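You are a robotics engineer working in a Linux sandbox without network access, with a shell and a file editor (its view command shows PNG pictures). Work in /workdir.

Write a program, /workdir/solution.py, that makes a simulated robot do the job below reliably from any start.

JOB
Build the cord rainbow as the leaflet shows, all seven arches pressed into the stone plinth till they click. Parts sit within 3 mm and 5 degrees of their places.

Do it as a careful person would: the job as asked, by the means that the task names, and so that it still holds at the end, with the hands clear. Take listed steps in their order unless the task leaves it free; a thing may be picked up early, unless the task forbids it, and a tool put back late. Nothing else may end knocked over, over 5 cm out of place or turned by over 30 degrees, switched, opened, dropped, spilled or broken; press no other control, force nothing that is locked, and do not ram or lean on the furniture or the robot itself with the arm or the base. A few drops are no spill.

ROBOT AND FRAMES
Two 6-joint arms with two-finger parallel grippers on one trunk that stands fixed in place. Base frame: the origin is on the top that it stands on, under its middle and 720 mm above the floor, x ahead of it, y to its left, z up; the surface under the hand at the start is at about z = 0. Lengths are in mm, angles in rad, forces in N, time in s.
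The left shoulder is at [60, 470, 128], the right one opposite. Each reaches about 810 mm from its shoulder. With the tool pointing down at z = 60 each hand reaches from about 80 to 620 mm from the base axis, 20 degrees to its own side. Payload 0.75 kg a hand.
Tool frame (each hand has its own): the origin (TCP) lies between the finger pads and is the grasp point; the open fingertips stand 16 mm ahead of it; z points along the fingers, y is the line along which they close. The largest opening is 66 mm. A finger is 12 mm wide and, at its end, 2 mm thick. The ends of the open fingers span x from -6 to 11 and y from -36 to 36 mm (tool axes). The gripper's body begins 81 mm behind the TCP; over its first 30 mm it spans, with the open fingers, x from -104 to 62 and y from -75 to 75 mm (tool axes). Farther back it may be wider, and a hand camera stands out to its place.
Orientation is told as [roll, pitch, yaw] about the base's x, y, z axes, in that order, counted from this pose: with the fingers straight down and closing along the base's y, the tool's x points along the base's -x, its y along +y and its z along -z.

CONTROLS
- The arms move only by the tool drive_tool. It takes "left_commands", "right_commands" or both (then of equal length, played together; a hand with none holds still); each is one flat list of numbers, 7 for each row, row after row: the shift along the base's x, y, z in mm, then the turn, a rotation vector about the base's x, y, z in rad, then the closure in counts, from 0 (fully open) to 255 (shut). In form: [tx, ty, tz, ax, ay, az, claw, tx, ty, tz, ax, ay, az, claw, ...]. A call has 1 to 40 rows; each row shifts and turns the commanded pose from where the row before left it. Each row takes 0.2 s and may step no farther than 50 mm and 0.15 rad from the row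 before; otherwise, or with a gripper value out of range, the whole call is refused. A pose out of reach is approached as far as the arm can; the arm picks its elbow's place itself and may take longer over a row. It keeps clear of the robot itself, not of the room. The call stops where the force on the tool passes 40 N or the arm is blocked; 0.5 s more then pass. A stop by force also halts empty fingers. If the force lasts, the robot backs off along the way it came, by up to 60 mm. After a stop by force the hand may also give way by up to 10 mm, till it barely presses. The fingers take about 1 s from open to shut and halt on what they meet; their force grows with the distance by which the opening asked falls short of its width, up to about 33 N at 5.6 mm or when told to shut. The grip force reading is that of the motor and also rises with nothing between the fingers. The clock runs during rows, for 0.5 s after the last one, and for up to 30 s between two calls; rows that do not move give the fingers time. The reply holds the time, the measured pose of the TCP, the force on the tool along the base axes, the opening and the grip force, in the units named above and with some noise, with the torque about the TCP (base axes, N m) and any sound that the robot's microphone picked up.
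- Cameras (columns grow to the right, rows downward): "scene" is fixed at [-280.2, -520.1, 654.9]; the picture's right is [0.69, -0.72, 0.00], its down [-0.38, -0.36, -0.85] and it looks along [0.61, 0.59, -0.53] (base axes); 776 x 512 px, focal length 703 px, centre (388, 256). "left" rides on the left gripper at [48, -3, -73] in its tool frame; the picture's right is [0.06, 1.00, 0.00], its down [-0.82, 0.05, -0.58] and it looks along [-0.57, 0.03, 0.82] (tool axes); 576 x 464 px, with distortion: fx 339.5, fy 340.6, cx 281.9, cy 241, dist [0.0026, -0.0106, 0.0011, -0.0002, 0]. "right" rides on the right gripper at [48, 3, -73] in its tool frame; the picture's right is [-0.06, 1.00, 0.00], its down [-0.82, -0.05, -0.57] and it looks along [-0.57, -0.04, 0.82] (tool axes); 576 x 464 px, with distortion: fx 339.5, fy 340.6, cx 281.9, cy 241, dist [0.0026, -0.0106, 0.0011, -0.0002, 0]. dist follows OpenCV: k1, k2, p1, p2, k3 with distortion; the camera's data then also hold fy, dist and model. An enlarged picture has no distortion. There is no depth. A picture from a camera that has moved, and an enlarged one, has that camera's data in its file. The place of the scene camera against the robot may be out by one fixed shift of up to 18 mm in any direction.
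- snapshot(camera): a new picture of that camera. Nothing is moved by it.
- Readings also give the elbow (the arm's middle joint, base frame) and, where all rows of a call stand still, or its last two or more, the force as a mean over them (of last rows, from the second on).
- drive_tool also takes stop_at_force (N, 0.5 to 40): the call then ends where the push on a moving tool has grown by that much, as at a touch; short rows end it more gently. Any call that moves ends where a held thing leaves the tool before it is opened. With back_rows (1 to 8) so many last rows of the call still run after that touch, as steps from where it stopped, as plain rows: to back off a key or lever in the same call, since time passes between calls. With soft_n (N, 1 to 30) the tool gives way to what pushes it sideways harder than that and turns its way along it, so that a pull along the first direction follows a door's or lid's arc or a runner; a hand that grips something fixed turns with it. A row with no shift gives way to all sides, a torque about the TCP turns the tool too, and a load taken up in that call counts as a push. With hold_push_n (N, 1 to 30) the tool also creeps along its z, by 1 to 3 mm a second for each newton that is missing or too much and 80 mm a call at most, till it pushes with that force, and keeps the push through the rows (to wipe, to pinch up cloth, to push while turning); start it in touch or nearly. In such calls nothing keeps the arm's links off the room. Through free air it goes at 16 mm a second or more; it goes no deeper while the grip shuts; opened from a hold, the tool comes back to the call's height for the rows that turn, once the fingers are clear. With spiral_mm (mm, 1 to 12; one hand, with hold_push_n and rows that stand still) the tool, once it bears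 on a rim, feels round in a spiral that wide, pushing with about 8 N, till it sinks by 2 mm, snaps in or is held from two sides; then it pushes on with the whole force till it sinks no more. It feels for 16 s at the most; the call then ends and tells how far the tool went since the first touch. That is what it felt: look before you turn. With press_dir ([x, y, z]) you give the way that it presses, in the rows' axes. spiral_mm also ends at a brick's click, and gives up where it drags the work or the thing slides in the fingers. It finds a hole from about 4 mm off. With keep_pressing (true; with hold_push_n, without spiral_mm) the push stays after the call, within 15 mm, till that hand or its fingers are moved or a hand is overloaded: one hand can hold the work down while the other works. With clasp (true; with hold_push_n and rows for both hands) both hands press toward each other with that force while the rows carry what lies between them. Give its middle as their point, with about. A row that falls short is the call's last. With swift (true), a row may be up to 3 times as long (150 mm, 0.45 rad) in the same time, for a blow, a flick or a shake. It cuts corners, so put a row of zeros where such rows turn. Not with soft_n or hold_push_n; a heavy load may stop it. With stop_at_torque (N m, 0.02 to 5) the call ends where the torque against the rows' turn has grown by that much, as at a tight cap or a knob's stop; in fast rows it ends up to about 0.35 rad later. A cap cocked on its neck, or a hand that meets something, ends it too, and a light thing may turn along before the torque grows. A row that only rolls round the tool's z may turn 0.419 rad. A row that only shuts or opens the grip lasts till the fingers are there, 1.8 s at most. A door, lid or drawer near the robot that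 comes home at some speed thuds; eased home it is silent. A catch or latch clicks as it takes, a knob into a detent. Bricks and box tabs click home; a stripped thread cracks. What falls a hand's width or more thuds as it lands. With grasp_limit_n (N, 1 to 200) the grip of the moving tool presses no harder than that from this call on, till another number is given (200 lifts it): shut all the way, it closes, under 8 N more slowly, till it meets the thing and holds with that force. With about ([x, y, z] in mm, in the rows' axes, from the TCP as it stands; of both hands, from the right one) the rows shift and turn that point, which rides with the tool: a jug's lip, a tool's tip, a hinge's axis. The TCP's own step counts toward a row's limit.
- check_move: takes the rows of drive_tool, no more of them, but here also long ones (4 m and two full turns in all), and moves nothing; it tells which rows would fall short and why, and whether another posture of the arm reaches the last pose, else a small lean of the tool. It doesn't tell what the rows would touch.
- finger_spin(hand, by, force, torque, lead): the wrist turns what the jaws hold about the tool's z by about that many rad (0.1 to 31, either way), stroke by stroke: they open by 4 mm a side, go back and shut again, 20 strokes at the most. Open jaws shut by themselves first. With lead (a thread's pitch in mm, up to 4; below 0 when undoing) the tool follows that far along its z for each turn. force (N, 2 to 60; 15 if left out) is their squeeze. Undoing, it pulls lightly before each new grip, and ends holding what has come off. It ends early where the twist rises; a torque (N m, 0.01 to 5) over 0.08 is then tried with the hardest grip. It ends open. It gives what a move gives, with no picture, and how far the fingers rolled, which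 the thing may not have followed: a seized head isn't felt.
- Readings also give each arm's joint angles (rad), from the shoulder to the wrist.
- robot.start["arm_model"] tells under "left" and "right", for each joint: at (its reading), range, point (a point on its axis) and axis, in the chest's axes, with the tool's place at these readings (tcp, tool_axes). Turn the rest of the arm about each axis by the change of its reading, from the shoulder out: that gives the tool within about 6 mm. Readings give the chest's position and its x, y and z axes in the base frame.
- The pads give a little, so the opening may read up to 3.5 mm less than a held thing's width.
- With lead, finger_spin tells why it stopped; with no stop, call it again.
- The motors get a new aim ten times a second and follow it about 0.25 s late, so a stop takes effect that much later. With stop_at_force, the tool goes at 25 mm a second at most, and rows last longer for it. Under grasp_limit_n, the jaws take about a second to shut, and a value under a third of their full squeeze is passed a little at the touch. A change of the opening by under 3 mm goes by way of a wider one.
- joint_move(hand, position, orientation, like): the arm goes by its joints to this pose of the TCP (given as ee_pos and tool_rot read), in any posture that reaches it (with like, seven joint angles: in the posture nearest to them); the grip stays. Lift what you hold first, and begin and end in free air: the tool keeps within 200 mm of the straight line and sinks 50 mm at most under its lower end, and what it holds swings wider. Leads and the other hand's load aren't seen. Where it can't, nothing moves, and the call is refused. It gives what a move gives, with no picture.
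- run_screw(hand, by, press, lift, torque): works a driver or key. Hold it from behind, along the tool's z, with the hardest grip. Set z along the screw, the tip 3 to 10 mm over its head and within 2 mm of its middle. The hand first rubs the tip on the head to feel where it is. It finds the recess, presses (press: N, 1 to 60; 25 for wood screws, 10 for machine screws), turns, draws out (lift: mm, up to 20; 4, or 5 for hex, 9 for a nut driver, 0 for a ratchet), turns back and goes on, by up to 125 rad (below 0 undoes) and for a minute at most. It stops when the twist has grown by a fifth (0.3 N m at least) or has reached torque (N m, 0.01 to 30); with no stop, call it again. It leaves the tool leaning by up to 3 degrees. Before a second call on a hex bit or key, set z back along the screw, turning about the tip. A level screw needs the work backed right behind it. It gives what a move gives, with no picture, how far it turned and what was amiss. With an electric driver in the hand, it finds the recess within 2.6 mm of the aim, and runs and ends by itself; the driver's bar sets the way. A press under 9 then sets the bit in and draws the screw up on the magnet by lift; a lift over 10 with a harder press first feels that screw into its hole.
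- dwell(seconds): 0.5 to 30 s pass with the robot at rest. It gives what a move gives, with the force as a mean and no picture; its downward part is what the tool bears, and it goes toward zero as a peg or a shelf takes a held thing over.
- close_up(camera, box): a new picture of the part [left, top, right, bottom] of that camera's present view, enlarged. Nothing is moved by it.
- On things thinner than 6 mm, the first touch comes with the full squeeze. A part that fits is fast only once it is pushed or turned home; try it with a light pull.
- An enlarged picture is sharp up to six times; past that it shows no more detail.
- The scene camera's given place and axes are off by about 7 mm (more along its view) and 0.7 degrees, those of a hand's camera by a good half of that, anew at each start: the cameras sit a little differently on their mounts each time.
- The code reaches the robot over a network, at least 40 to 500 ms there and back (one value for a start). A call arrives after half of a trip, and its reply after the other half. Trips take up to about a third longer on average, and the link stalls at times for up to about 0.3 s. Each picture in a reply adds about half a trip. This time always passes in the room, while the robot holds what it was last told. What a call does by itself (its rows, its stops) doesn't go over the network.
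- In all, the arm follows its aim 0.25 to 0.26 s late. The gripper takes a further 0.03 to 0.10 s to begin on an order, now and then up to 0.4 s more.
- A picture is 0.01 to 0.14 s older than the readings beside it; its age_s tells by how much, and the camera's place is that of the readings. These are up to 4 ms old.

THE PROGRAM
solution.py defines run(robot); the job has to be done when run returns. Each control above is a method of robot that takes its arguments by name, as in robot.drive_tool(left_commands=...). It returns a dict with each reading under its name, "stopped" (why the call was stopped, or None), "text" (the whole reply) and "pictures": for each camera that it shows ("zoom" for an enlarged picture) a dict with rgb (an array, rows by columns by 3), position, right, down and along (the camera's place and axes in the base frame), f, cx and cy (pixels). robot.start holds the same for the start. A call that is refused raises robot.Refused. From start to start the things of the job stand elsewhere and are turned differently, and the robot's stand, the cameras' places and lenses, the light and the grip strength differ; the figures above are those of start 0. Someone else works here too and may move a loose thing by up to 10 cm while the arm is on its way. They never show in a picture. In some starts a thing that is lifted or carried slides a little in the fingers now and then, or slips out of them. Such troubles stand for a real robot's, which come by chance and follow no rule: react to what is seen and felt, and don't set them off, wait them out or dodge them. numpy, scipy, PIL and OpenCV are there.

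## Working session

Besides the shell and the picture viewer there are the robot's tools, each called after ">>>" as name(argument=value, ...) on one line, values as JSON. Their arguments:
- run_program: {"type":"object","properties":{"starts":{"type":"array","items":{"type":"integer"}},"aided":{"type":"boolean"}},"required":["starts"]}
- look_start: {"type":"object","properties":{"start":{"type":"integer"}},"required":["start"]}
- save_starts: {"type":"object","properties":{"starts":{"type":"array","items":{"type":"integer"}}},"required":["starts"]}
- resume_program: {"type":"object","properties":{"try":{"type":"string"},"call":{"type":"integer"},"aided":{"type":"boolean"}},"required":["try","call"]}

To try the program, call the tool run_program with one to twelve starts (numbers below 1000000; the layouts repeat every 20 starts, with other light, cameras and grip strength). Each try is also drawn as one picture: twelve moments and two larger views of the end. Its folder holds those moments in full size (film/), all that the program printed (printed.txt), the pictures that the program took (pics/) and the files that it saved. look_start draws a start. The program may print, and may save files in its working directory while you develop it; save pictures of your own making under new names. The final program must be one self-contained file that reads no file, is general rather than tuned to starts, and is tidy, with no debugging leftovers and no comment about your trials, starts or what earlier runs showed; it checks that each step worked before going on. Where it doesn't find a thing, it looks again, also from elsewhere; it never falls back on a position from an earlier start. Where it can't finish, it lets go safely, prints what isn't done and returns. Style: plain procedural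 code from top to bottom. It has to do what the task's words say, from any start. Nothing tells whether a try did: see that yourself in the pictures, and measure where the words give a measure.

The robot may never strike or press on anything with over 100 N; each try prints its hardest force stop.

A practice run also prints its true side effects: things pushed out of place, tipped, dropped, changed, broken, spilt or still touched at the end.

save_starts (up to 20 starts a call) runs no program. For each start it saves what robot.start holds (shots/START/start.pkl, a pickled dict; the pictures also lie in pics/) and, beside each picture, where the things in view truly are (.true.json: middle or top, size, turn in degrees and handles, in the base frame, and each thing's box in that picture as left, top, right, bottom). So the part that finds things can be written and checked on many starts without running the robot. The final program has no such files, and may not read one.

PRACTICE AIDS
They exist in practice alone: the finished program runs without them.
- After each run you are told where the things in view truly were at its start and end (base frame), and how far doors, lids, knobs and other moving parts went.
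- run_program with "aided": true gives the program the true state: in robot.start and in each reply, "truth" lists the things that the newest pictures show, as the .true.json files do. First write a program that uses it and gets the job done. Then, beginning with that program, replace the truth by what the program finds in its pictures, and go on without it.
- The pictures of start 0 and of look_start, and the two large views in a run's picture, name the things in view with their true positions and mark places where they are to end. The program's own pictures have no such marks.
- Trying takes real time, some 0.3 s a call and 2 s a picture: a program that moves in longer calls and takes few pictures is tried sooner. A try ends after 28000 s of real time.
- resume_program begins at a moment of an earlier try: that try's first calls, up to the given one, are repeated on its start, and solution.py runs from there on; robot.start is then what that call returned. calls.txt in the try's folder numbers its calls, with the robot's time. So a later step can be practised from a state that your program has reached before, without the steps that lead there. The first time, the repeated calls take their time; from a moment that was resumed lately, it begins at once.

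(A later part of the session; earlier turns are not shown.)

>>> run_program(starts=[112,113,114,115,116,117,118,119,126,127,128,131], aided=true)

```text
start 112: the program ran to its end; ended at 558 s after 279 calls; force stops 0; side effects: none; picture: runs/025_start112/film.png
truly, at the start (base frame, mm): stone plinth middle [206.0, 191.0, 17.0], turned -36.0 degrees; purple cord arch middle [333.0, 391.0, 43.0], turned -1.0 degrees; blue cord arch middle [182.0, -105.0, 50.0], turned -3.0 degrees; teal cord arch middle [332.0, 347.0, 57.0], turned -1.0 degrees; green cord arch middle [184.0, -61.0, 64.0], turned -3.0 degrees; yellow cord arch middle [334.0, 479.0, 71.0], turned -1.0 degrees; orange cord arch middle [186.0, -17.0, 78.0], turned -3.0 degrees; red cord arch middle [333.0, 435.0, 85.0], turned -1.0 degrees; large fringe tier middle [390.0, -480.0, 22.0], turned 127.0 degrees; tree leaflet middle [579.0, -390.0, 133.0], turned -90.0 degrees; small fringe tier middle [360.0, -350.0, 18.0], turned -159.0 degrees; rainbow leaflet middle [492.0, 73.0, 133.0], turned -77.0 degrees; arch rack middle [333.0, 413.0, 11.0], turned -91.0 degrees; tree stand middle [275.0, -650.0, 23.0], turned -90.0 degrees; arch rack middle [184.0, -61.0, 11.0], turned -93.0 degrees
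truly, at the end (base frame, mm): stone plinth middle [206.0, 190.0, 17.0], turned -36.0 degrees; purple cord arch middle [206.0, 190.0, 55.0], turned -36.0 degrees; blue cord arch middle [206.0, 190.0, 62.0], turned 144.0 degrees; teal cord arch middle [206.0, 190.0, 69.0], turned -36.0 degrees; green cord arch middle [206.0, 190.0, 76.0], turned 144.0 degrees; yellow cord arch middle [206.0, 190.0, 83.0], turned -36.0 degrees; orange cord arch middle [206.0, 190.0, 90.0], turned -36.0 degrees; red cord arch middle [206.0, 190.0, 97.0], turned -36.0 degrees; spacer bead middle [270.0, -415.0, 8.0], turned 90.0 degrees; spacer bead middle [205.0, -460.0, 8.0], turned 90.0 degrees; spacer bead middle [270.0, -500.0, 8.0], turned 90.0 degrees; spacer bead middle [210.0, -380.0, 8.0], turned 90.0 degrees; arch rack middle [333.0, 413.0, 11.0], turned -91.0 degrees; small fringe tier middle [360.0, -350.0, 18.0], turned -159.0 degrees; large fringe tier middle [390.0, -480.0, 22.0], turned 127.0 degrees; tree stand middle [275.0, -650.0, 23.0], turned -90.0 degrees
END t=558 calls=279 cpu=28 seated=7 clicks=7

start 113: the program ran to its end; ended at 498 s after 258 calls; force stops 0; side effects: none; picture: runs/025_start113/film.png
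truly, at the start (base frame, mm): stone plinth middle [255.0, 83.0, 17.0], turned -170.0 degrees; purple cord arch middle [317.0, 306.0, 43.0], turned -10.0 degrees; blue cord arch middle [243.0, -119.0, 50.0], turned 4.0 degrees; teal cord arch middle [309.0, 263.0, 57.0], turned -10.0 degrees; green cord arch middle [240.0, -75.0, 64.0], turned 4.0 degrees; yellow cord arch middle [333.0, 393.0, 71.0], turned -10.0 degrees; orange cord arch middle [238.0, -31.0, 78.0], turned 4.0 degrees; red cord arch middle [325.0, 349.0, 85.0], turned -10.0 degrees; arch rack middle [240.0, -75.0, 11.0], turned -86.0 degrees; arch rack middle [321.0, 328.0, 11.0], turned -100.0 degrees; rainbow leaflet middle [527.0, -14.0, 133.0], turned -82.0 degrees; small fringe tier middle [360.0, -450.0, 18.0], turned -159.0 degrees; spacer bead middle [210.0, -480.0, 8.0], turned 90.0 degrees
truly, at the end (base frame, mm): stone plinth middle [255.0, 83.0, 17.0], turned -170.0 degrees; purple cord arch middle [255.0, 83.0, 55.0], turned 10.0 degrees; blue cord arch middle [255.0, 83.0, 62.0], turned 10.0 degrees; teal cord arch middle [255.0, 83.0, 69.0], turned 10.0 degrees; green cord arch middle [255.0, 83.0, 76.0], turned 10.0 degrees; yellow cord arch middle [255.0, 83.0, 83.0], turned 10.0 degrees; orange cord arch middle [255.0, 83.0, 90.0], turned 10.0 degrees; red cord arch middle [255.0, 83.0, 97.0], turned 10.0 degrees; spacer bead middle [210.0, -480.0, 8.0], turned 90.0 degrees; spacer bead middle [270.0, -515.0, 8.0], turned 90.0 degrees; small fringe tier middle [360.0, -450.0, 18.0], turned -159.0 degrees; arch rack middle [321.0, 328.0, 11.0], turned -100.0 degrees; spacer bead middle [205.0, -560.0, 8.0], turned 90.0 degrees; spacer bead middle [270.0, -600.0, 8.0],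 turned 90.0 degrees; large fringe tier middle [390.0, -580.0, 22.0], turned 127.0 degrees; tree leaflet middle [579.0, -490.0, 133.0], turned -90.0 degrees
END t=498 calls=258 cpu=27 seated=7 clicks=7

start 114: the program ran to its end; ended at 603 s after 288 calls; force stops 0; side effects: none; picture: runs/025_start114/film.png
truly, at the start (base frame, mm): stone plinth middle [232.0, -38.0, 17.0], turned 73.0 degrees; purple cord arch middle [113.0, 193.0, 43.0], turned -9.0 degrees; blue cord arch middle [234.0, -322.0, 50.0], turned 0.0 degrees; teal cord arch middle [106.0, 149.0, 57.0], turned -9.0 degrees; green cord arch middle [234.0, -278.0, 64.0], turned 0.0 degrees; yellow cord arch middle [128.0, 279.0, 71.0], turned -9.0 degrees; orange cord arch middle [234.0, -234.0, 78.0], turned 0.0 degrees; red cord arch middle [120.0, 236.0, 85.0], turned -9.0 degrees; tree leaflet middle [479.0, -590.0, 133.0], turned -90.0 degrees; small fringe tier middle [260.0, -550.0, 18.0], turned -159.0 degrees; large fringe tier middle [290.0, -680.0, 22.0], turned 127.0 degrees; spacer bead middle [170.0, -615.0, 8.0], turned 90.0 degrees; arch rack middle [234.0, -278.0, 11.0], turned -90.0 degrees; spacer bead middle [170.0, -700.0, 8.0], turned 90.0 degrees; arch rack middle [117.0, 214.0, 11.0], turned -99.0 degrees
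truly, at the end (base frame, mm): stone plinth middle [232.0, -38.0, 17.0], turned 73.0 degrees; purple cord arch middle [232.0, -38.0, 55.0], turned -107.0 degrees; blue cord arch middle [232.0, -38.0, 62.0], turned 73.0 degrees; teal cord arch middle [232.0, -38.0, 69.0], turned -107.0 degrees; green cord arch middle [232.0, -38.0, 76.0], turned 73.0 degrees; yellow cord arch middle [232.0, -38.0, 83.0], turned -107.0 degrees; orange cord arch middle [232.0, -38.0, 90.0], turned 73.0 degrees; red cord arch middle [232.0, -38.0, 97.0], turned -107.0 degrees; small fringe tier middle [260.0, -550.0, 18.0], turned -159.0 degrees; arch rack middle [233.0, -278.0, 11.0], turned -90.0 degrees; tree leaflet middle [479.0, -590.0, 133.0], turned -90.0 degrees; spacer bead middle [170.0, -615.0, 8.0], turned 90.0 degrees; spacer bead middle [110.0, -580.0, 8.0], turned 90.0 degrees; large fringe tier middle [290.0, -680.0, 22.0], turned 127.0 degrees; arch rack middle [117.0, 214.0, 11.0], turned -99.0 degrees; spacer bead middle [105.0, -660.0, 8.0], turned 90.0 degrees
END t=603 calls=288 cpu=27 seated=7 clicks=7

start 115: the program ran to its end; ended at 693 s after 374 calls; force stops 0; side effects: none; picture: runs/025_start115/film.png
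truly, at the start (base frame, mm): stone plinth middle [427.0, 6.0, 17.0], turned 75.0 degrees; purple cord arch middle [268.0, 264.0, 43.0], turned -16.0 degrees; blue cord arch middle [335.0, -315.0, 50.0], turned 1.0 degrees; teal cord arch middle [256.0, 221.0, 57.0], turned -16.0 degrees; green cord arch middle [335.0, -271.0, 64.0], turned 1.0 degrees; yellow cord arch middle [292.0, 348.0, 71.0], turned -16.0 degrees; orange cord arch middle [334.0, -227.0, 78.0], turned 1.0 degrees; red cord arch middle [280.0, 306.0, 85.0], turned -16.0 degrees; arch rack middle [335.0, -271.0, 11.0], turned -89.0 degrees; small fringe tier middle [410.0, -500.0, 18.0], turned -159.0 degrees; arch rack middle [274.0, 285.0, 11.0], turned -106.0 degrees; rainbow leaflet middle [618.0, 1.0, 133.0], turned -91.0 degrees; spacer bead middle [260.0, -530.0, 8.0], turned 90.0 degrees; spacer bead middle [320.0, -565.0, 8.0], turned 90.0 degrees; tree leaflet middle [629.0, -540.0, 133.0], turned -90.0 degrees; large fringe tier middle [440.0, -630.0, 22.0], turned 127.0 degrees
truly, at the end (base frame, mm): stone plinth middle [428.0, 6.0, 17.0], turned 75.0 degrees; purple cord arch middle [428.0, 6.0, 55.0], turned 75.0 degrees; blue cord arch middle [428.0, 6.0, 62.0], turned 75.0 degrees; teal cord arch middle [428.0, 6.0, 69.0], turned -105.0 degrees; green cord arch middle [428.0, 6.0, 76.0], turned 75.0 degrees; yellow cord arch middle [428.0, 6.0, 83.0], turned 75.0 degrees; orange cord arch middle [428.0, 6.0, 90.0], turned 75.0 degrees; red cord arch middle [428.0, 6.0, 97.0], turned -105.0 degrees; spacer bead middle [260.0, -530.0, 8.0], turned 90.0 degrees; arch rack middle [274.0, 285.0, 11.0], turned -103.0 degrees; spacer bead middle [320.0, -565.0, 8.0], turned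 90.0 degrees; small fringe tier middle [410.0, -500.0, 18.0], turned -159.0 degrees; arch rack middle [335.0, -271.0, 11.0], turned -89.0 degrees; spacer bead middle [255.0, -610.0, 8.0], turned 90.0 degrees; spacer bead middle [320.0, -650.0, 8.0], turned 90.0 degrees; large fringe tier middle [440.0, -630.0, 22.0], turned 127.0 degrees
137s T: the purple arch has turned in the fingers.
END t=693 calls=374 cpu=39 seated=7 clicks=7

start 116: the program ran to its end; ended at 571 s after 277 calls; force stops 0; side effects: none; picture: runs/025_start116/film.png
truly, at the start (base frame, mm): stone plinth middle [342.0, 219.0, 17.0], turned -26.0 degrees; purple cord arch middle [305.0, 438.0, 43.0], turned 7.0 degrees; blue cord arch middle [367.0, -45.0, 50.0], turned 23.0 degrees; teal cord arch middle [311.0, 395.0, 57.0], turned 7.0 degrees; green cord arch middle [350.0, -5.0, 64.0], turned 23.0 degrees; yellow cord arch middle [295.0, 526.0, 71.0], turned 7.0 degrees; orange cord arch middle [332.0, 35.0, 78.0], turned 23.0 degrees; red cord arch middle [300.0, 482.0, 85.0], turned 7.0 degrees; large fringe tier middle [440.0, -430.0, 22.0], turned 127.0 degrees; tree stand middle [325.0, -600.0, 23.0], turned -90.0 degrees; small fringe tier middle [410.0, -300.0, 18.0], turned -159.0 degrees; tree leaflet middle [629.0, -340.0, 133.0], turned -90.0 degrees; largest fringe tier middle [430.0, -770.0, 24.0], turned 90.0 degrees; arch rack middle [303.0, 460.0, 11.0], turned -83.0 degrees; rainbow leaflet middle [607.0, 164.0, 133.0], turned -94.0 degrees; arch rack middle [350.0, -5.0, 11.0], turned -67.0 degrees
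truly, at the end (base frame, mm): stone plinth middle [342.0, 219.0, 17.0], turned -26.0 degrees; purple cord arch middle [342.0, 219.0, 55.0], turned -26.0 degrees; blue cord arch middle [342.0, 219.0, 62.0], turned -26.0 degrees; teal cord arch middle [342.0, 219.0, 69.0], turned -26.0 degrees; green cord arch middle [342.0, 219.0, 76.0], turned -26.0 degrees; yellow cord arch middle [342.0, 219.0, 83.0], turned -26.0 degrees; orange cord arch middle [342.0, 219.0, 90.0], turned -26.0 degrees; red cord arch middle [342.0, 219.0, 97.0], turned -26.0 degrees; spacer bead middle [255.0, -410.0, 8.0], turned 90.0 degrees; arch rack middle [303.0, 460.0, 11.0], turned -83.0 degrees; spacer bead middle [320.0, -450.0, 8.0], turned 90.0 degrees; spacer bead middle [320.0, -365.0, 8.0], turned 90.0 degrees; spacer bead middle [260.0, -330.0, 8.0], turned 90.0 degrees; tree stand middle [325.0, -600.0, 23.0], turned -90.0 degrees; large fringe tier middle [440.0, -430.0, 22.0], turned 127.0 degrees; small fringe tier middle [410.0, -300.0, 18.0], turned -159.0 degrees
END t=571 calls=277 cpu=29 seated=7 clicks=7

start 117: the program ran to its end; ended at 660 s after 319 calls; force stops 0; side effects: none; picture: runs/025_start117/film.png
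truly, at the start (base frame, mm): stone plinth middle [240.0, -69.0, 17.0], turned -22.0 degrees; purple cord arch middle [119.0, 179.0, 43.0], turned -27.0 degrees; blue cord arch middle [220.0, -318.0, 50.0], turned 16.0 degrees; teal cord arch middle [99.0, 140.0, 57.0], turned -27.0 degrees; green cord arch middle [208.0, -276.0, 64.0], turned 16.0 degrees; yellow cord arch middle [160.0, 257.0, 71.0], turned -27.0 degrees; orange cord arch middle [196.0, -233.0, 78.0], turned 16.0 degrees; red cord arch middle [140.0, 218.0, 85.0], turned -27.0 degrees; tree leaflet middle [529.0, -540.0, 133.0], turned -90.0 degrees; small fringe tier middle [310.0, -500.0, 18.0], turned -159.0 degrees; large fringe tier middle [340.0, -630.0, 22.0], turned 127.0 degrees; arch rack middle [208.0, -276.0, 11.0], turned -74.0 degrees; rainbow leaflet middle [513.0, -33.0, 133.0], turned -90.0 degrees; arch rack middle [129.0, 198.0, 11.0], turned -117.0 degrees
truly, at the end (base frame, mm): stone plinth middle [241.0, -69.0, 17.0], turned -22.0 degrees; purple cord arch middle [241.0, -69.0, 55.0], turned 159.0 degrees; blue cord arch middle [241.0, -69.0, 62.0], turned -22.0 degrees; teal cord arch middle [241.0, -69.0, 69.0], turned -22.0 degrees; green cord arch middle [241.0, -69.0, 76.0], turned -22.0 degrees; yellow cord arch middle [241.0, -69.0, 83.0], turned -22.0 degrees; orange cord arch middle [241.0, -69.0, 90.0], turned -22.0 degrees; red cord arch middle [241.0, -69.0, 97.0], turned -22.0 degrees; small fringe tier middle [310.0, -500.0, 18.0], turned -159.0 degrees; spacer bead middle [220.0, -565.0, 8.0], turned 90.0 degrees; arch rack middle [208.0, -276.0, 11.0], turned -74.0 degrees; tree leaflet middle [529.0, -540.0, 133.0], turned -90.0 degrees; large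 fringe tier middle [340.0, -630.0, 22.0], turned 127.0 degrees; spacer bead middle [220.0, -650.0, 8.0], turned 90.0 degrees; arch rack middle [129.0, 198.0, 11.0], turned -118.0 degrees
END t=660 calls=319 cpu=28 seated=7 clicks=7

start 118: the program ran to its end; ended at 45 s after 19 calls; force stops 0; side effects: none; picture: runs/025_start118/film.png
truly, at the start (base frame, mm): stone plinth middle [295.0, -11.0, 17.0], turned -113.0 degrees; purple cord arch middle [303.0, 204.0, 43.0], turned -4.0 degrees; blue cord arch middle [336.0, -284.0, 50.0], turned 10.0 degrees; teal cord arch middle [299.0, 161.0, 57.0], turned -4.0 degrees; green cord arch middle [329.0, -240.0, 64.0], turned 10.0 degrees; yellow cord arch middle [309.0, 292.0, 71.0], turned -4.0 degrees; orange cord arch middle [321.0, -197.0, 78.0], turned 10.0 degrees; red cord arch middle [306.0, 248.0, 85.0], turned -4.0 degrees; arch rack middle [304.0, 226.0, 11.0], turned -94.0 degrees; arch rack middle [329.0, -240.0, 11.0], turned -80.0 degrees; spacer bead middle [260.0, -530.0, 8.0], turned 90.0 degrees; small fringe tier middle [410.0, -500.0, 18.0], turned -159.0 degrees; rainbow leaflet middle [610.0, -55.0, 133.0], turned -85.0 degrees; spacer bead middle [320.0, -565.0, 8.0], turned 90.0 degrees; spacer bead middle [255.0, -610.0, 8.0], turned 90.0 degrees; spacer bead middle [320.0, -650.0, 8.0], turned 90.0 degrees
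truly, at the end (base frame, mm): stone plinth middle [295.0, -11.0, 17.0], turned -113.0 degrees; purple cord arch middle [303.0, 204.0, 43.0], turned -4.0 degrees; blue cord arch middle [336.0, -284.0, 50.0], turned 10.0 degrees; teal cord arch middle [299.0, 161.0, 57.0], turned -4.0 degrees; green cord arch middle [329.0, -240.0, 64.0], turned 10.0 degrees; yellow cord arch middle [309.0, 292.0, 71.0], turned -4.0 degrees; orange cord arch middle [321.0, -197.0, 78.0], turned 10.0 degrees; red cord arch middle [306.0, 248.0, 85.0], turned -4.0 degrees; arch rack middle [304.0, 226.0, 11.0], turned -94.0 degrees; arch rack middle [329.0, -240.0, 11.0], turned -80.0 degrees; spacer bead middle [260.0, -530.0, 8.0], turned 90.0 degrees; rainbow leaflet middle [610.0, -55.0, 133.0], turned -85.0 degrees; spacer bead middle [320.0, -565.0, 8.0], turned 90.0 degrees; small fringe tier middle [410.0, -500.0, 18.0], turned -159.0 degrees; spacer bead middle [255.0, -610.0, 8.0], turned 90.0 degrees; spacer bead middle [320.0, -650.0, 8.0], turned 90.0 degrees
19s T: no free way for the left hand.
27s T: no free way for the left hand.
37s T: no free way for the left hand.
45s Not done: no free way for the left hand. Not seated: purple, blue, teal, green, yellow, orange, red.
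45s The left hand stays where it is: no free way for the left hand.
END t=45 calls=19 cpu=3 seated=0 clicks=0

start 119: the program ran to its end; ended at 529 s after 261 calls; force stops 0; side effects: none; picture: runs/025_start119/film.png
truly, at the start (base frame, mm): stone plinth middle [247.0, 77.0, 17.0], turned -25.0 degrees; purple cord arch middle [270.0, 307.0, 43.0], turned 24.0 degrees; blue cord arch middle [206.0, -246.0, 50.0], turned -37.0 degrees; teal cord arch middle [288.0, 267.0, 57.0], turned 24.0 degrees; green cord arch middle [233.0, -210.0, 64.0], turned -37.0 degrees; yellow cord arch middle [233.0, 388.0, 71.0], turned 24.0 degrees; orange cord arch middle [259.0, -175.0, 78.0], turned -37.0 degrees; red cord arch middle [251.0, 348.0, 85.0], turned 24.0 degrees; arch rack middle [261.0, 327.0, 11.0], turned -66.0 degrees; arch rack middle [233.0, -210.0, 11.0], turned -127.0 degrees; small fringe tier middle [360.0, -450.0, 18.0], turned -159.0 degrees; spacer bead middle [210.0, -480.0, 8.0], turned 90.0 degrees; spacer bead middle [270.0, -515.0, 8.0], turned 90.0 degrees; tree leaflet middle [579.0, -490.0, 133.0], turned -90.0 degrees; rainbow leaflet middle [547.0, -21.0, 133.0], turned -89.0 degrees; large fringe tier middle [390.0, -580.0, 22.0], turned 127.0 degrees
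truly, at the end (base frame, mm): stone plinth middle [247.0, 77.0, 17.0], turned -25.0 degrees; purple cord arch middle [247.0, 77.0, 55.0], turned -25.0 degrees; blue cord arch middle [247.0, 77.0, 62.0], turned -25.0 degrees; teal cord arch middle [247.0, 77.0, 69.0], turned -25.0 degrees; green cord arch middle [247.0, 77.0, 76.0], turned -25.0 degrees; yellow cord arch middle [247.0, 77.0, 83.0], turned -25.0 degrees; orange cord arch middle [247.0, 77.0, 90.0], turned -25.0 degrees; red cord arch middle [247.0, 77.0, 97.0], turned -25.0 degrees; spacer bead middle [210.0, -480.0, 8.0], turned 90.0 degrees; spacer bead middle [270.0, -515.0, 8.0], turned 90.0 degrees; arch rack middle [261.0, 327.0, 11.0], turned -66.0 degrees; small fringe tier middle [360.0, -450.0, 18.0], turned -159.0 degrees; spacer bead middle [205.0, -560.0, 8.0], turned 90.0 degrees; spacer bead middle [270.0, -600.0, 8.0], turned 90.0 degrees; large fringe tier middle [390.0, -580.0, 22.0], turned 127.0 degrees; arch rack middle [233.0, -210.0, 11.0], turned -127.0 degrees
END t=529 calls=261 cpu=27 seated=7 clicks=7

start 126: the program ran to its end; ended at 504 s after 262 calls; force stops 0; side effects: none; picture: runs/025_start126/film.png
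truly, at the start (base frame, mm): stone plinth middle [190.0, 89.0, 17.0], turned 167.0 degrees; purple cord arch middle [325.0, 334.0, 43.0], turned 30.0 degrees; blue cord arch middle [359.0, -186.0, 50.0], turned 4.0 degrees; teal cord arch middle [347.0, 296.0, 57.0], turned 30.0 degrees; green cord arch middle [356.0, -142.0, 64.0], turned 4.0 degrees; yellow cord arch middle [282.0, 411.0, 71.0], turned 30.0 degrees; orange cord arch middle [353.0, -98.0, 78.0], turned 4.0 degrees; red cord arch middle [303.0, 373.0, 85.0], turned 30.0 degrees; arch rack middle [356.0, -142.0, 11.0], turned -86.0 degrees; rainbow leaflet middle [584.0, 100.0, 133.0], turned -90.0 degrees; small fringe tier middle [360.0, -400.0, 18.0], turned -159.0 degrees; spacer bead middle [210.0, -430.0, 8.0], turned 90.0 degrees; spacer bead middle [270.0, -465.0, 8.0], turned 90.0 degrees; arch rack middle [314.0, 354.0, 11.0], turned -60.0 degrees; tree leaflet middle [579.0, -440.0, 133.0], turned -90.0 degrees; spacer bead middle [205.0, -510.0, 8.0], turned 90.0 degrees
truly, at the end (base frame, mm): stone plinth middle [190.0, 89.0, 17.0], turned 167.0 degrees; purple cord arch middle [190.0, 89.0, 55.0], turned -13.0 degrees; blue cord arch middle [190.0, 89.0, 62.0], turned -14.0 degrees; teal cord arch middle [190.0, 89.0, 69.0], turned -13.0 degrees; green cord arch middle [190.0, 89.0, 76.0], turned -13.0 degrees; yellow cord arch middle [190.0, 89.0, 83.0], turned -13.0 degrees; orange cord arch middle [190.0, 89.0, 90.0], turned -13.0 degrees; red cord arch middle [190.0, 89.0, 97.0], turned -13.0 degrees; spacer bead middle [210.0, -430.0, 8.0], turned 90.0 degrees; spacer bead middle [270.0, -465.0, 8.0], turned 90.0 degrees; arch rack middle [314.0, 354.0, 11.0], turned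 -60.0 degrees; spacer bead middle [205.0, -510.0, 8.0], turned 90.0 degrees; small fringe tier middle [360.0, -400.0, 18.0], turned -159.0 degrees; spacer bead middle [270.0, -550.0, 8.0], turned 90.0 degrees; large fringe tier middle [390.0, -530.0, 22.0], turned 127.0 degrees; tree stand middle [275.0, -700.0, 23.0], turned -90.0 degrees
END t=504 calls=262 cpu=28 seated=7 clicks=7

start 127: the program ran to its end; ended at 579 s after 287 calls; force stops 0; side effects: none; picture: runs/025_start127/film.png
truly, at the start (base frame, mm): stone plinth middle [218.0, 67.0, 17.0], turned 148.0 degrees; purple cord arch middle [241.0, 261.0, 43.0], turned 1.0 degrees; blue cord arch middle [336.0, -218.0, 50.0], turned 8.0 degrees; teal cord arch middle [242.0, 217.0, 57.0], turned 1.0 degrees; green cord arch middle [330.0, -174.0, 64.0], turned 8.0 degrees; yellow cord arch middle [240.0, 349.0, 71.0], turned 1.0 degrees; orange cord arch middle [324.0, -131.0, 78.0], turned 8.0 degrees; red cord arch middle [241.0, 305.0, 85.0], turned 1.0 degrees; rainbow leaflet middle [571.0, 79.0, 133.0], turned -88.0 degrees; arch rack middle [330.0, -174.0, 11.0], turned -82.0 degrees; small fringe tier middle [360.0, -450.0, 18.0], turned -159.0 degrees; arch rack middle [241.0, 283.0, 11.0], turned -89.0 degrees; spacer bead middle [270.0, -515.0, 8.0], turned 90.0 degrees; tree leaflet middle [579.0, -490.0, 133.0], turned -90.0 degrees; large fringe tier middle [390.0, -580.0, 22.0], turned 127.0 degrees
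truly, at the end (base frame, mm): stone plinth middle [218.0, 67.0, 17.0], turned 148.0 degrees; purple cord arch middle [218.0, 67.0, 55.0], turned -33.0 degrees; blue cord arch middle [218.0, 67.0, 62.0], turned -32.0 degrees; teal cord arch middle [218.0, 67.0, 69.0], turned -32.0 degrees; green cord arch middle [218.0, 67.0, 76.0], turned -32.0 degrees; yellow cord arch middle [218.0, 67.0, 83.0], turned -32.0 degrees; orange cord arch middle [218.0, 67.0, 90.0], turned -32.0 degrees; red cord arch middle [218.0, 67.0, 97.0], turned -32.0 degrees; spacer bead middle [210.0, -480.0, 8.0], turned 90.0 degrees; small fringe tier middle [360.0, -450.0, 18.0], turned -159.0 degrees; spacer bead middle [270.0, -515.0, 8.0], turned 90.0 degrees; arch rack middle [241.0, 283.0, 11.0], turned -89.0 degrees; spacer bead middle [205.0, -560.0, 8.0], turned 90.0 degrees; spacer bead middle [270.0, -600.0, 8.0], turned 90.0 degrees; large fringe tier middle [390.0, -580.0, 22.0], turned 127.0 degrees; tree leaflet middle [579.0, -490.0, 133.0], turned -90.0 degrees
END t=578 calls=287 cpu=27 seated=7 clicks=7

start 128: the program ran to its end; ended at 710 s after 334 calls; force stops 0; side effects: none; picture: runs/025_start128/film.png
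truly, at the start (base frame, mm): stone plinth middle [264.0, 157.0, 17.0], turned -150.0 degrees; purple cord arch middle [340.0, 400.0, 43.0], turned 13.0 degrees; blue cord arch middle [366.0, -112.0, 50.0], turned 29.0 degrees; teal cord arch middle [349.0, 357.0, 57.0], turned 13.0 degrees; green cord arch middle [345.0, -73.0, 64.0], turned 29.0 degrees; yellow cord arch middle [320.0, 486.0, 71.0], turned 13.0 degrees; orange cord arch middle [323.0, -35.0, 78.0], turned 29.0 degrees; red cord arch middle [330.0, 443.0, 85.0], turned 13.0 degrees; arch rack middle [345.0, -73.0, 11.0], turned -61.0 degrees; small fringe tier middle [410.0, -350.0, 18.0], turned -159.0 degrees; rainbow leaflet middle [629.0, 110.0, 133.0], turned -90.0 degrees; arch rack middle [335.0, 421.0, 11.0], turned -77.0 degrees; spacer bead middle [260.0, -380.0, 8.0], turned 90.0 degrees; spacer bead middle [320.0, -415.0, 8.0], turned 90.0 degrees; tree leaflet middle [629.0, -390.0, 133.0], turned -90.0 degrees; spacer bead middle [255.0, -460.0, 8.0], turned 90.0 degrees
truly, at the end (base frame, mm): stone plinth middle [264.0, 157.0, 17.0], turned -150.0 degrees; purple cord arch middle [264.0, 157.0, 55.0], turned -149.0 degrees; blue cord arch middle [264.0, 157.0, 62.0], turned 30.0 degrees; teal cord arch middle [264.0, 157.0, 69.0], turned 30.0 degrees; green cord arch middle [264.0, 157.0, 76.0], turned 30.0 degrees; yellow cord arch middle [264.0, 157.0, 83.0], turned 30.0 degrees; orange cord arch middle [264.0, 157.0, 90.0], turned 30.0 degrees; red cord arch middle [264.0, 157.0, 97.0], turned 30.0 degrees; spacer bead middle [255.0, -460.0, 8.0], turned 90.0 degrees; spacer bead middle [260.0, -380.0, 8.0], turned 90.0 degrees; arch rack middle [335.0, 421.0, 11.0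], turned -77.0 degrees; spacer bead middle [320.0, -415.0, 8.0], turned 90.0 degrees; spacer bead middle [320.0, -500.0, 8.0], turned 90.0 degrees; small fringe tier middle [410.0, -350.0, 18.0], turned -159.0 degrees; large fringe tier middle [440.0, -480.0, 22.0], turned 127.0 degrees; tree stand middle [325.0, -650.0, 23.0], turned -90.0 degrees
339s T: the green arch has turned in the fingers.
END t=710 calls=334 cpu=38 seated=7 clicks=7

start 131: the program ran to its end; ended at 517 s after 279 calls; force stops 0; side effects: none; picture: runs/025_start131/film.png
truly, at the start (base frame, mm): stone plinth middle [216.0, 252.0, 17.0], turned -15.0 degrees; purple cord arch middle [322.0, 472.0, 43.0], turned -4.0 degrees; blue cord arch middle [291.0, -96.0, 50.0], turned 3.0 degrees; teal cord arch middle [320.0, 428.0, 57.0], turned -4.0 degrees; green cord arch middle [288.0, -52.0, 64.0], turned 3.0 degrees; yellow cord arch middle [328.0, 560.0, 71.0], turned -4.0 degrees; orange cord arch middle [286.0, -8.0, 78.0], turned 3.0 degrees; red cord arch middle [325.0, 516.0, 85.0], turned -4.0 degrees; arch rack middle [288.0, -52.0, 11.0], turned -87.0 degrees; small fringe tier middle [410.0, -300.0, 18.0], turned -159.0 degrees; tree leaflet middle [629.0, -340.0, 133.0], turned -90.0 degrees; rainbow leaflet middle [604.0, 231.0, 133.0], turned -91.0 degrees; large fringe tier middle [440.0, -430.0, 22.0], turned 127.0 degrees
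truly, at the end (base frame, mm): stone plinth middle [216.0, 251.0, 17.0], turned -15.0 degrees; purple cord arch middle [216.0, 251.0, 55.0], turned -15.0 degrees; blue cord arch middle [216.0, 251.0, 62.0], turned 165.0 degrees; teal cord arch middle [216.0, 251.0, 69.0], turned -15.0 degrees; green cord arch middle [216.0, 251.0, 76.0], turned -15.0 degrees; yellow cord arch middle [216.0, 251.0, 83.0], turned -15.0 degrees; orange cord arch middle [216.0, 251.0, 90.0], turned -15.0 degrees; red cord arch middle [216.0, 251.0, 97.0], turned -15.0 degrees; spacer bead middle [255.0, -410.0, 8.0], turned 90.0 degrees; spacer bead middle [320.0, -450.0, 8.0], turned 90.0 degrees; arch rack middle [324.0, 494.0, 11.0], turned -94.0 degrees; spacer bead middle [320.0, -365.0, 8.0], turned 90.0 degrees; spacer bead middle [260.0, -330.0, 8.0], turned 90.0 degrees; tree stand middle [325.0, -600.0, 23.0], turned -90.0 degrees; large fringe tier middle [440.0, -430.0, 22.0], turned 127.0 degrees; small fringe tier middle [410.0, -300.0, 18.0], turned -159.0 degrees
272s T: no place to look from for the right hand.
END t=517 calls=279 cpu=29 seated=7 clicks=7
```

```bash
cd /workdir; ls runs | tail -30; ls s; cat runs/025_start118/log.txt | head -80; cat runs/025_start118/printed.txt
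```

```text
023_start64
023_start66
023_start67
023_start68
023_start70
023_start77
024_start100
024_start101
024_start102
024_start103
024_start104
024_start105
024_start106
024_start107
024_start108
024_start109
024_start110
024_start111
025_start112
025_start113
025_start114
025_start115
025_start116
025_start117
025_start118
025_start119
025_start126
025_start127
025_start128
025_start131
a_geom.py
b_see.py
build.sh
c_plan.py
cal0.pkl
clean.py
d_move.py
e1.py
e2.py
e3.py
e4.py
e5.py
e6.py
e7.py
e8.py
e_task.py
ed.py
harness.py
kfit.py
lagfit.py
lagplot.py
lpstat.py
old
p0.txt
p1.txt
restplot.py
small.py
summ.sh
t1.py
t106.py
t2.py
t3.py
t35.py
t4.py
t43.py
t70.py
tcol.py
tcol2.py
tk0.py
tly.py
tp3.py
tplan.py
tplan2.py
tpress.py
tpress2.py
v3
v4pre
x_creep.py
z_debug.py
   0.0 #0 > anchor left
   0.8 #1 TRUTH rainbow leaflet [610. -55. 133. -85.   0.]
   0.8 #1 > anchor right
   3.1 #3 go r [ 250.9 -432.4  330. ] err [ 0.9 -0.1  0. ] 0.2deg w 65.9
   3.1 #3 > find_plinth
   4.1 #4 open l 66 -> 66.0 0.0 shifted [-0.  -0.   0.2]
   5.4 #5 open r 66 -> 65.9 0.1 shifted [ 0.2 -0.1  0.2]
   9.4 #6 go r [ 266.  -144.   258.8] err [-0.8 -0.3 -2.9] 0.4deg w 65.9
   9.4 #7 > spot_plinth
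   9.4 #7 < spot_plinth False
  14.4 #8 go r [109.4 -40.6 269. ] err [-0.   0.5  0.5] 0.2deg w 65.9
  14.4 #9 > spot_plinth
  14.4 #9 track r holes ok plinth:153/155/164 sur4
  14.4 #9 < spot_plinth True
  14.4 #9 > calibrate left
  18.6 #10 go r [ 249.  -433.7  330.8] err [-1.  -1.4  0.8] 0.3deg w 65.9
  18.6 #10 PRINT Going on after a trouble: no free way for the left hand.
  18.6 #10 > find_plinth
  23.1 #11 go r [ 281.2 -266.2  281.5] err [ 0.1 -0.8 -0.7] 0.1deg w 65.9
  23.1 #12 > spot_plinth
  23.1 #12 track r holes ok plinth:187/189/191 sur5
  23.1 #12 < spot_plinth True
  23.1 #12 > calibrate left
  27.4 #13 go r [ 249.9 -432.4  329.2] err [-0.1 -0.1 -0.8] 0.4deg w 65.9
  27.4 #13 PRINT Going on after a trouble: no free way for the left hand.
  27.4 #13 > find_plinth
  32.5 #14 go r [ 303.6 -280.2  276. ] err [ 0.4  0.1 -0.7] 0.2deg w 65.9
  32.5 #15 > spot_plinth
  32.5 #15 track r holes ok plinth:186/190/192 sur6
  32.5 #15 < spot_plinth True
  32.5 #15 > calibrate left
  37.1 #16 go r [ 250.5 -431.9  331. ] err [0.5 0.4 1. ] 0.3deg w 65.9
  37.1 #16 PRINT Going on after a trouble: no free way for the left hand.
  37.1 #16 > find_plinth
  41.2 #17 go r [ 291.1 -256.   300. ] err [ 0.2 -0.2  1. ] 0.5deg w 65.9
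  41.2 #18 > spot_plinth
  41.2 #18 track r holes ok plinth:184/184/185 sur4
  41.2 #18 < spot_plinth True
  41.2 #18 > calibrate left
  45.1 #19 go r [ 250.3 -432.6  329.9] err [ 0.3 -0.3 -0.1] 0.4deg w 65.9
  45.1 #19 PRINT Not done: no free way for the left hand. Not seated: purple, blue, teal, green, yellow, orange, red.
  45.1 #19 PRINT The left hand stays where it is: no free way for the left hand.
19s T: no free way for the left hand.
27s T: no free way for the left hand.
37s T: no free way for the left hand.
45s Not done: no free way for the left hand. Not seated: purple, blue, teal, green, yellow, orange, red.
45s The left hand stays where it is: no free way for the left hand.
END t=45 calls=19 cpu=3 seated=0 clicks=0
```

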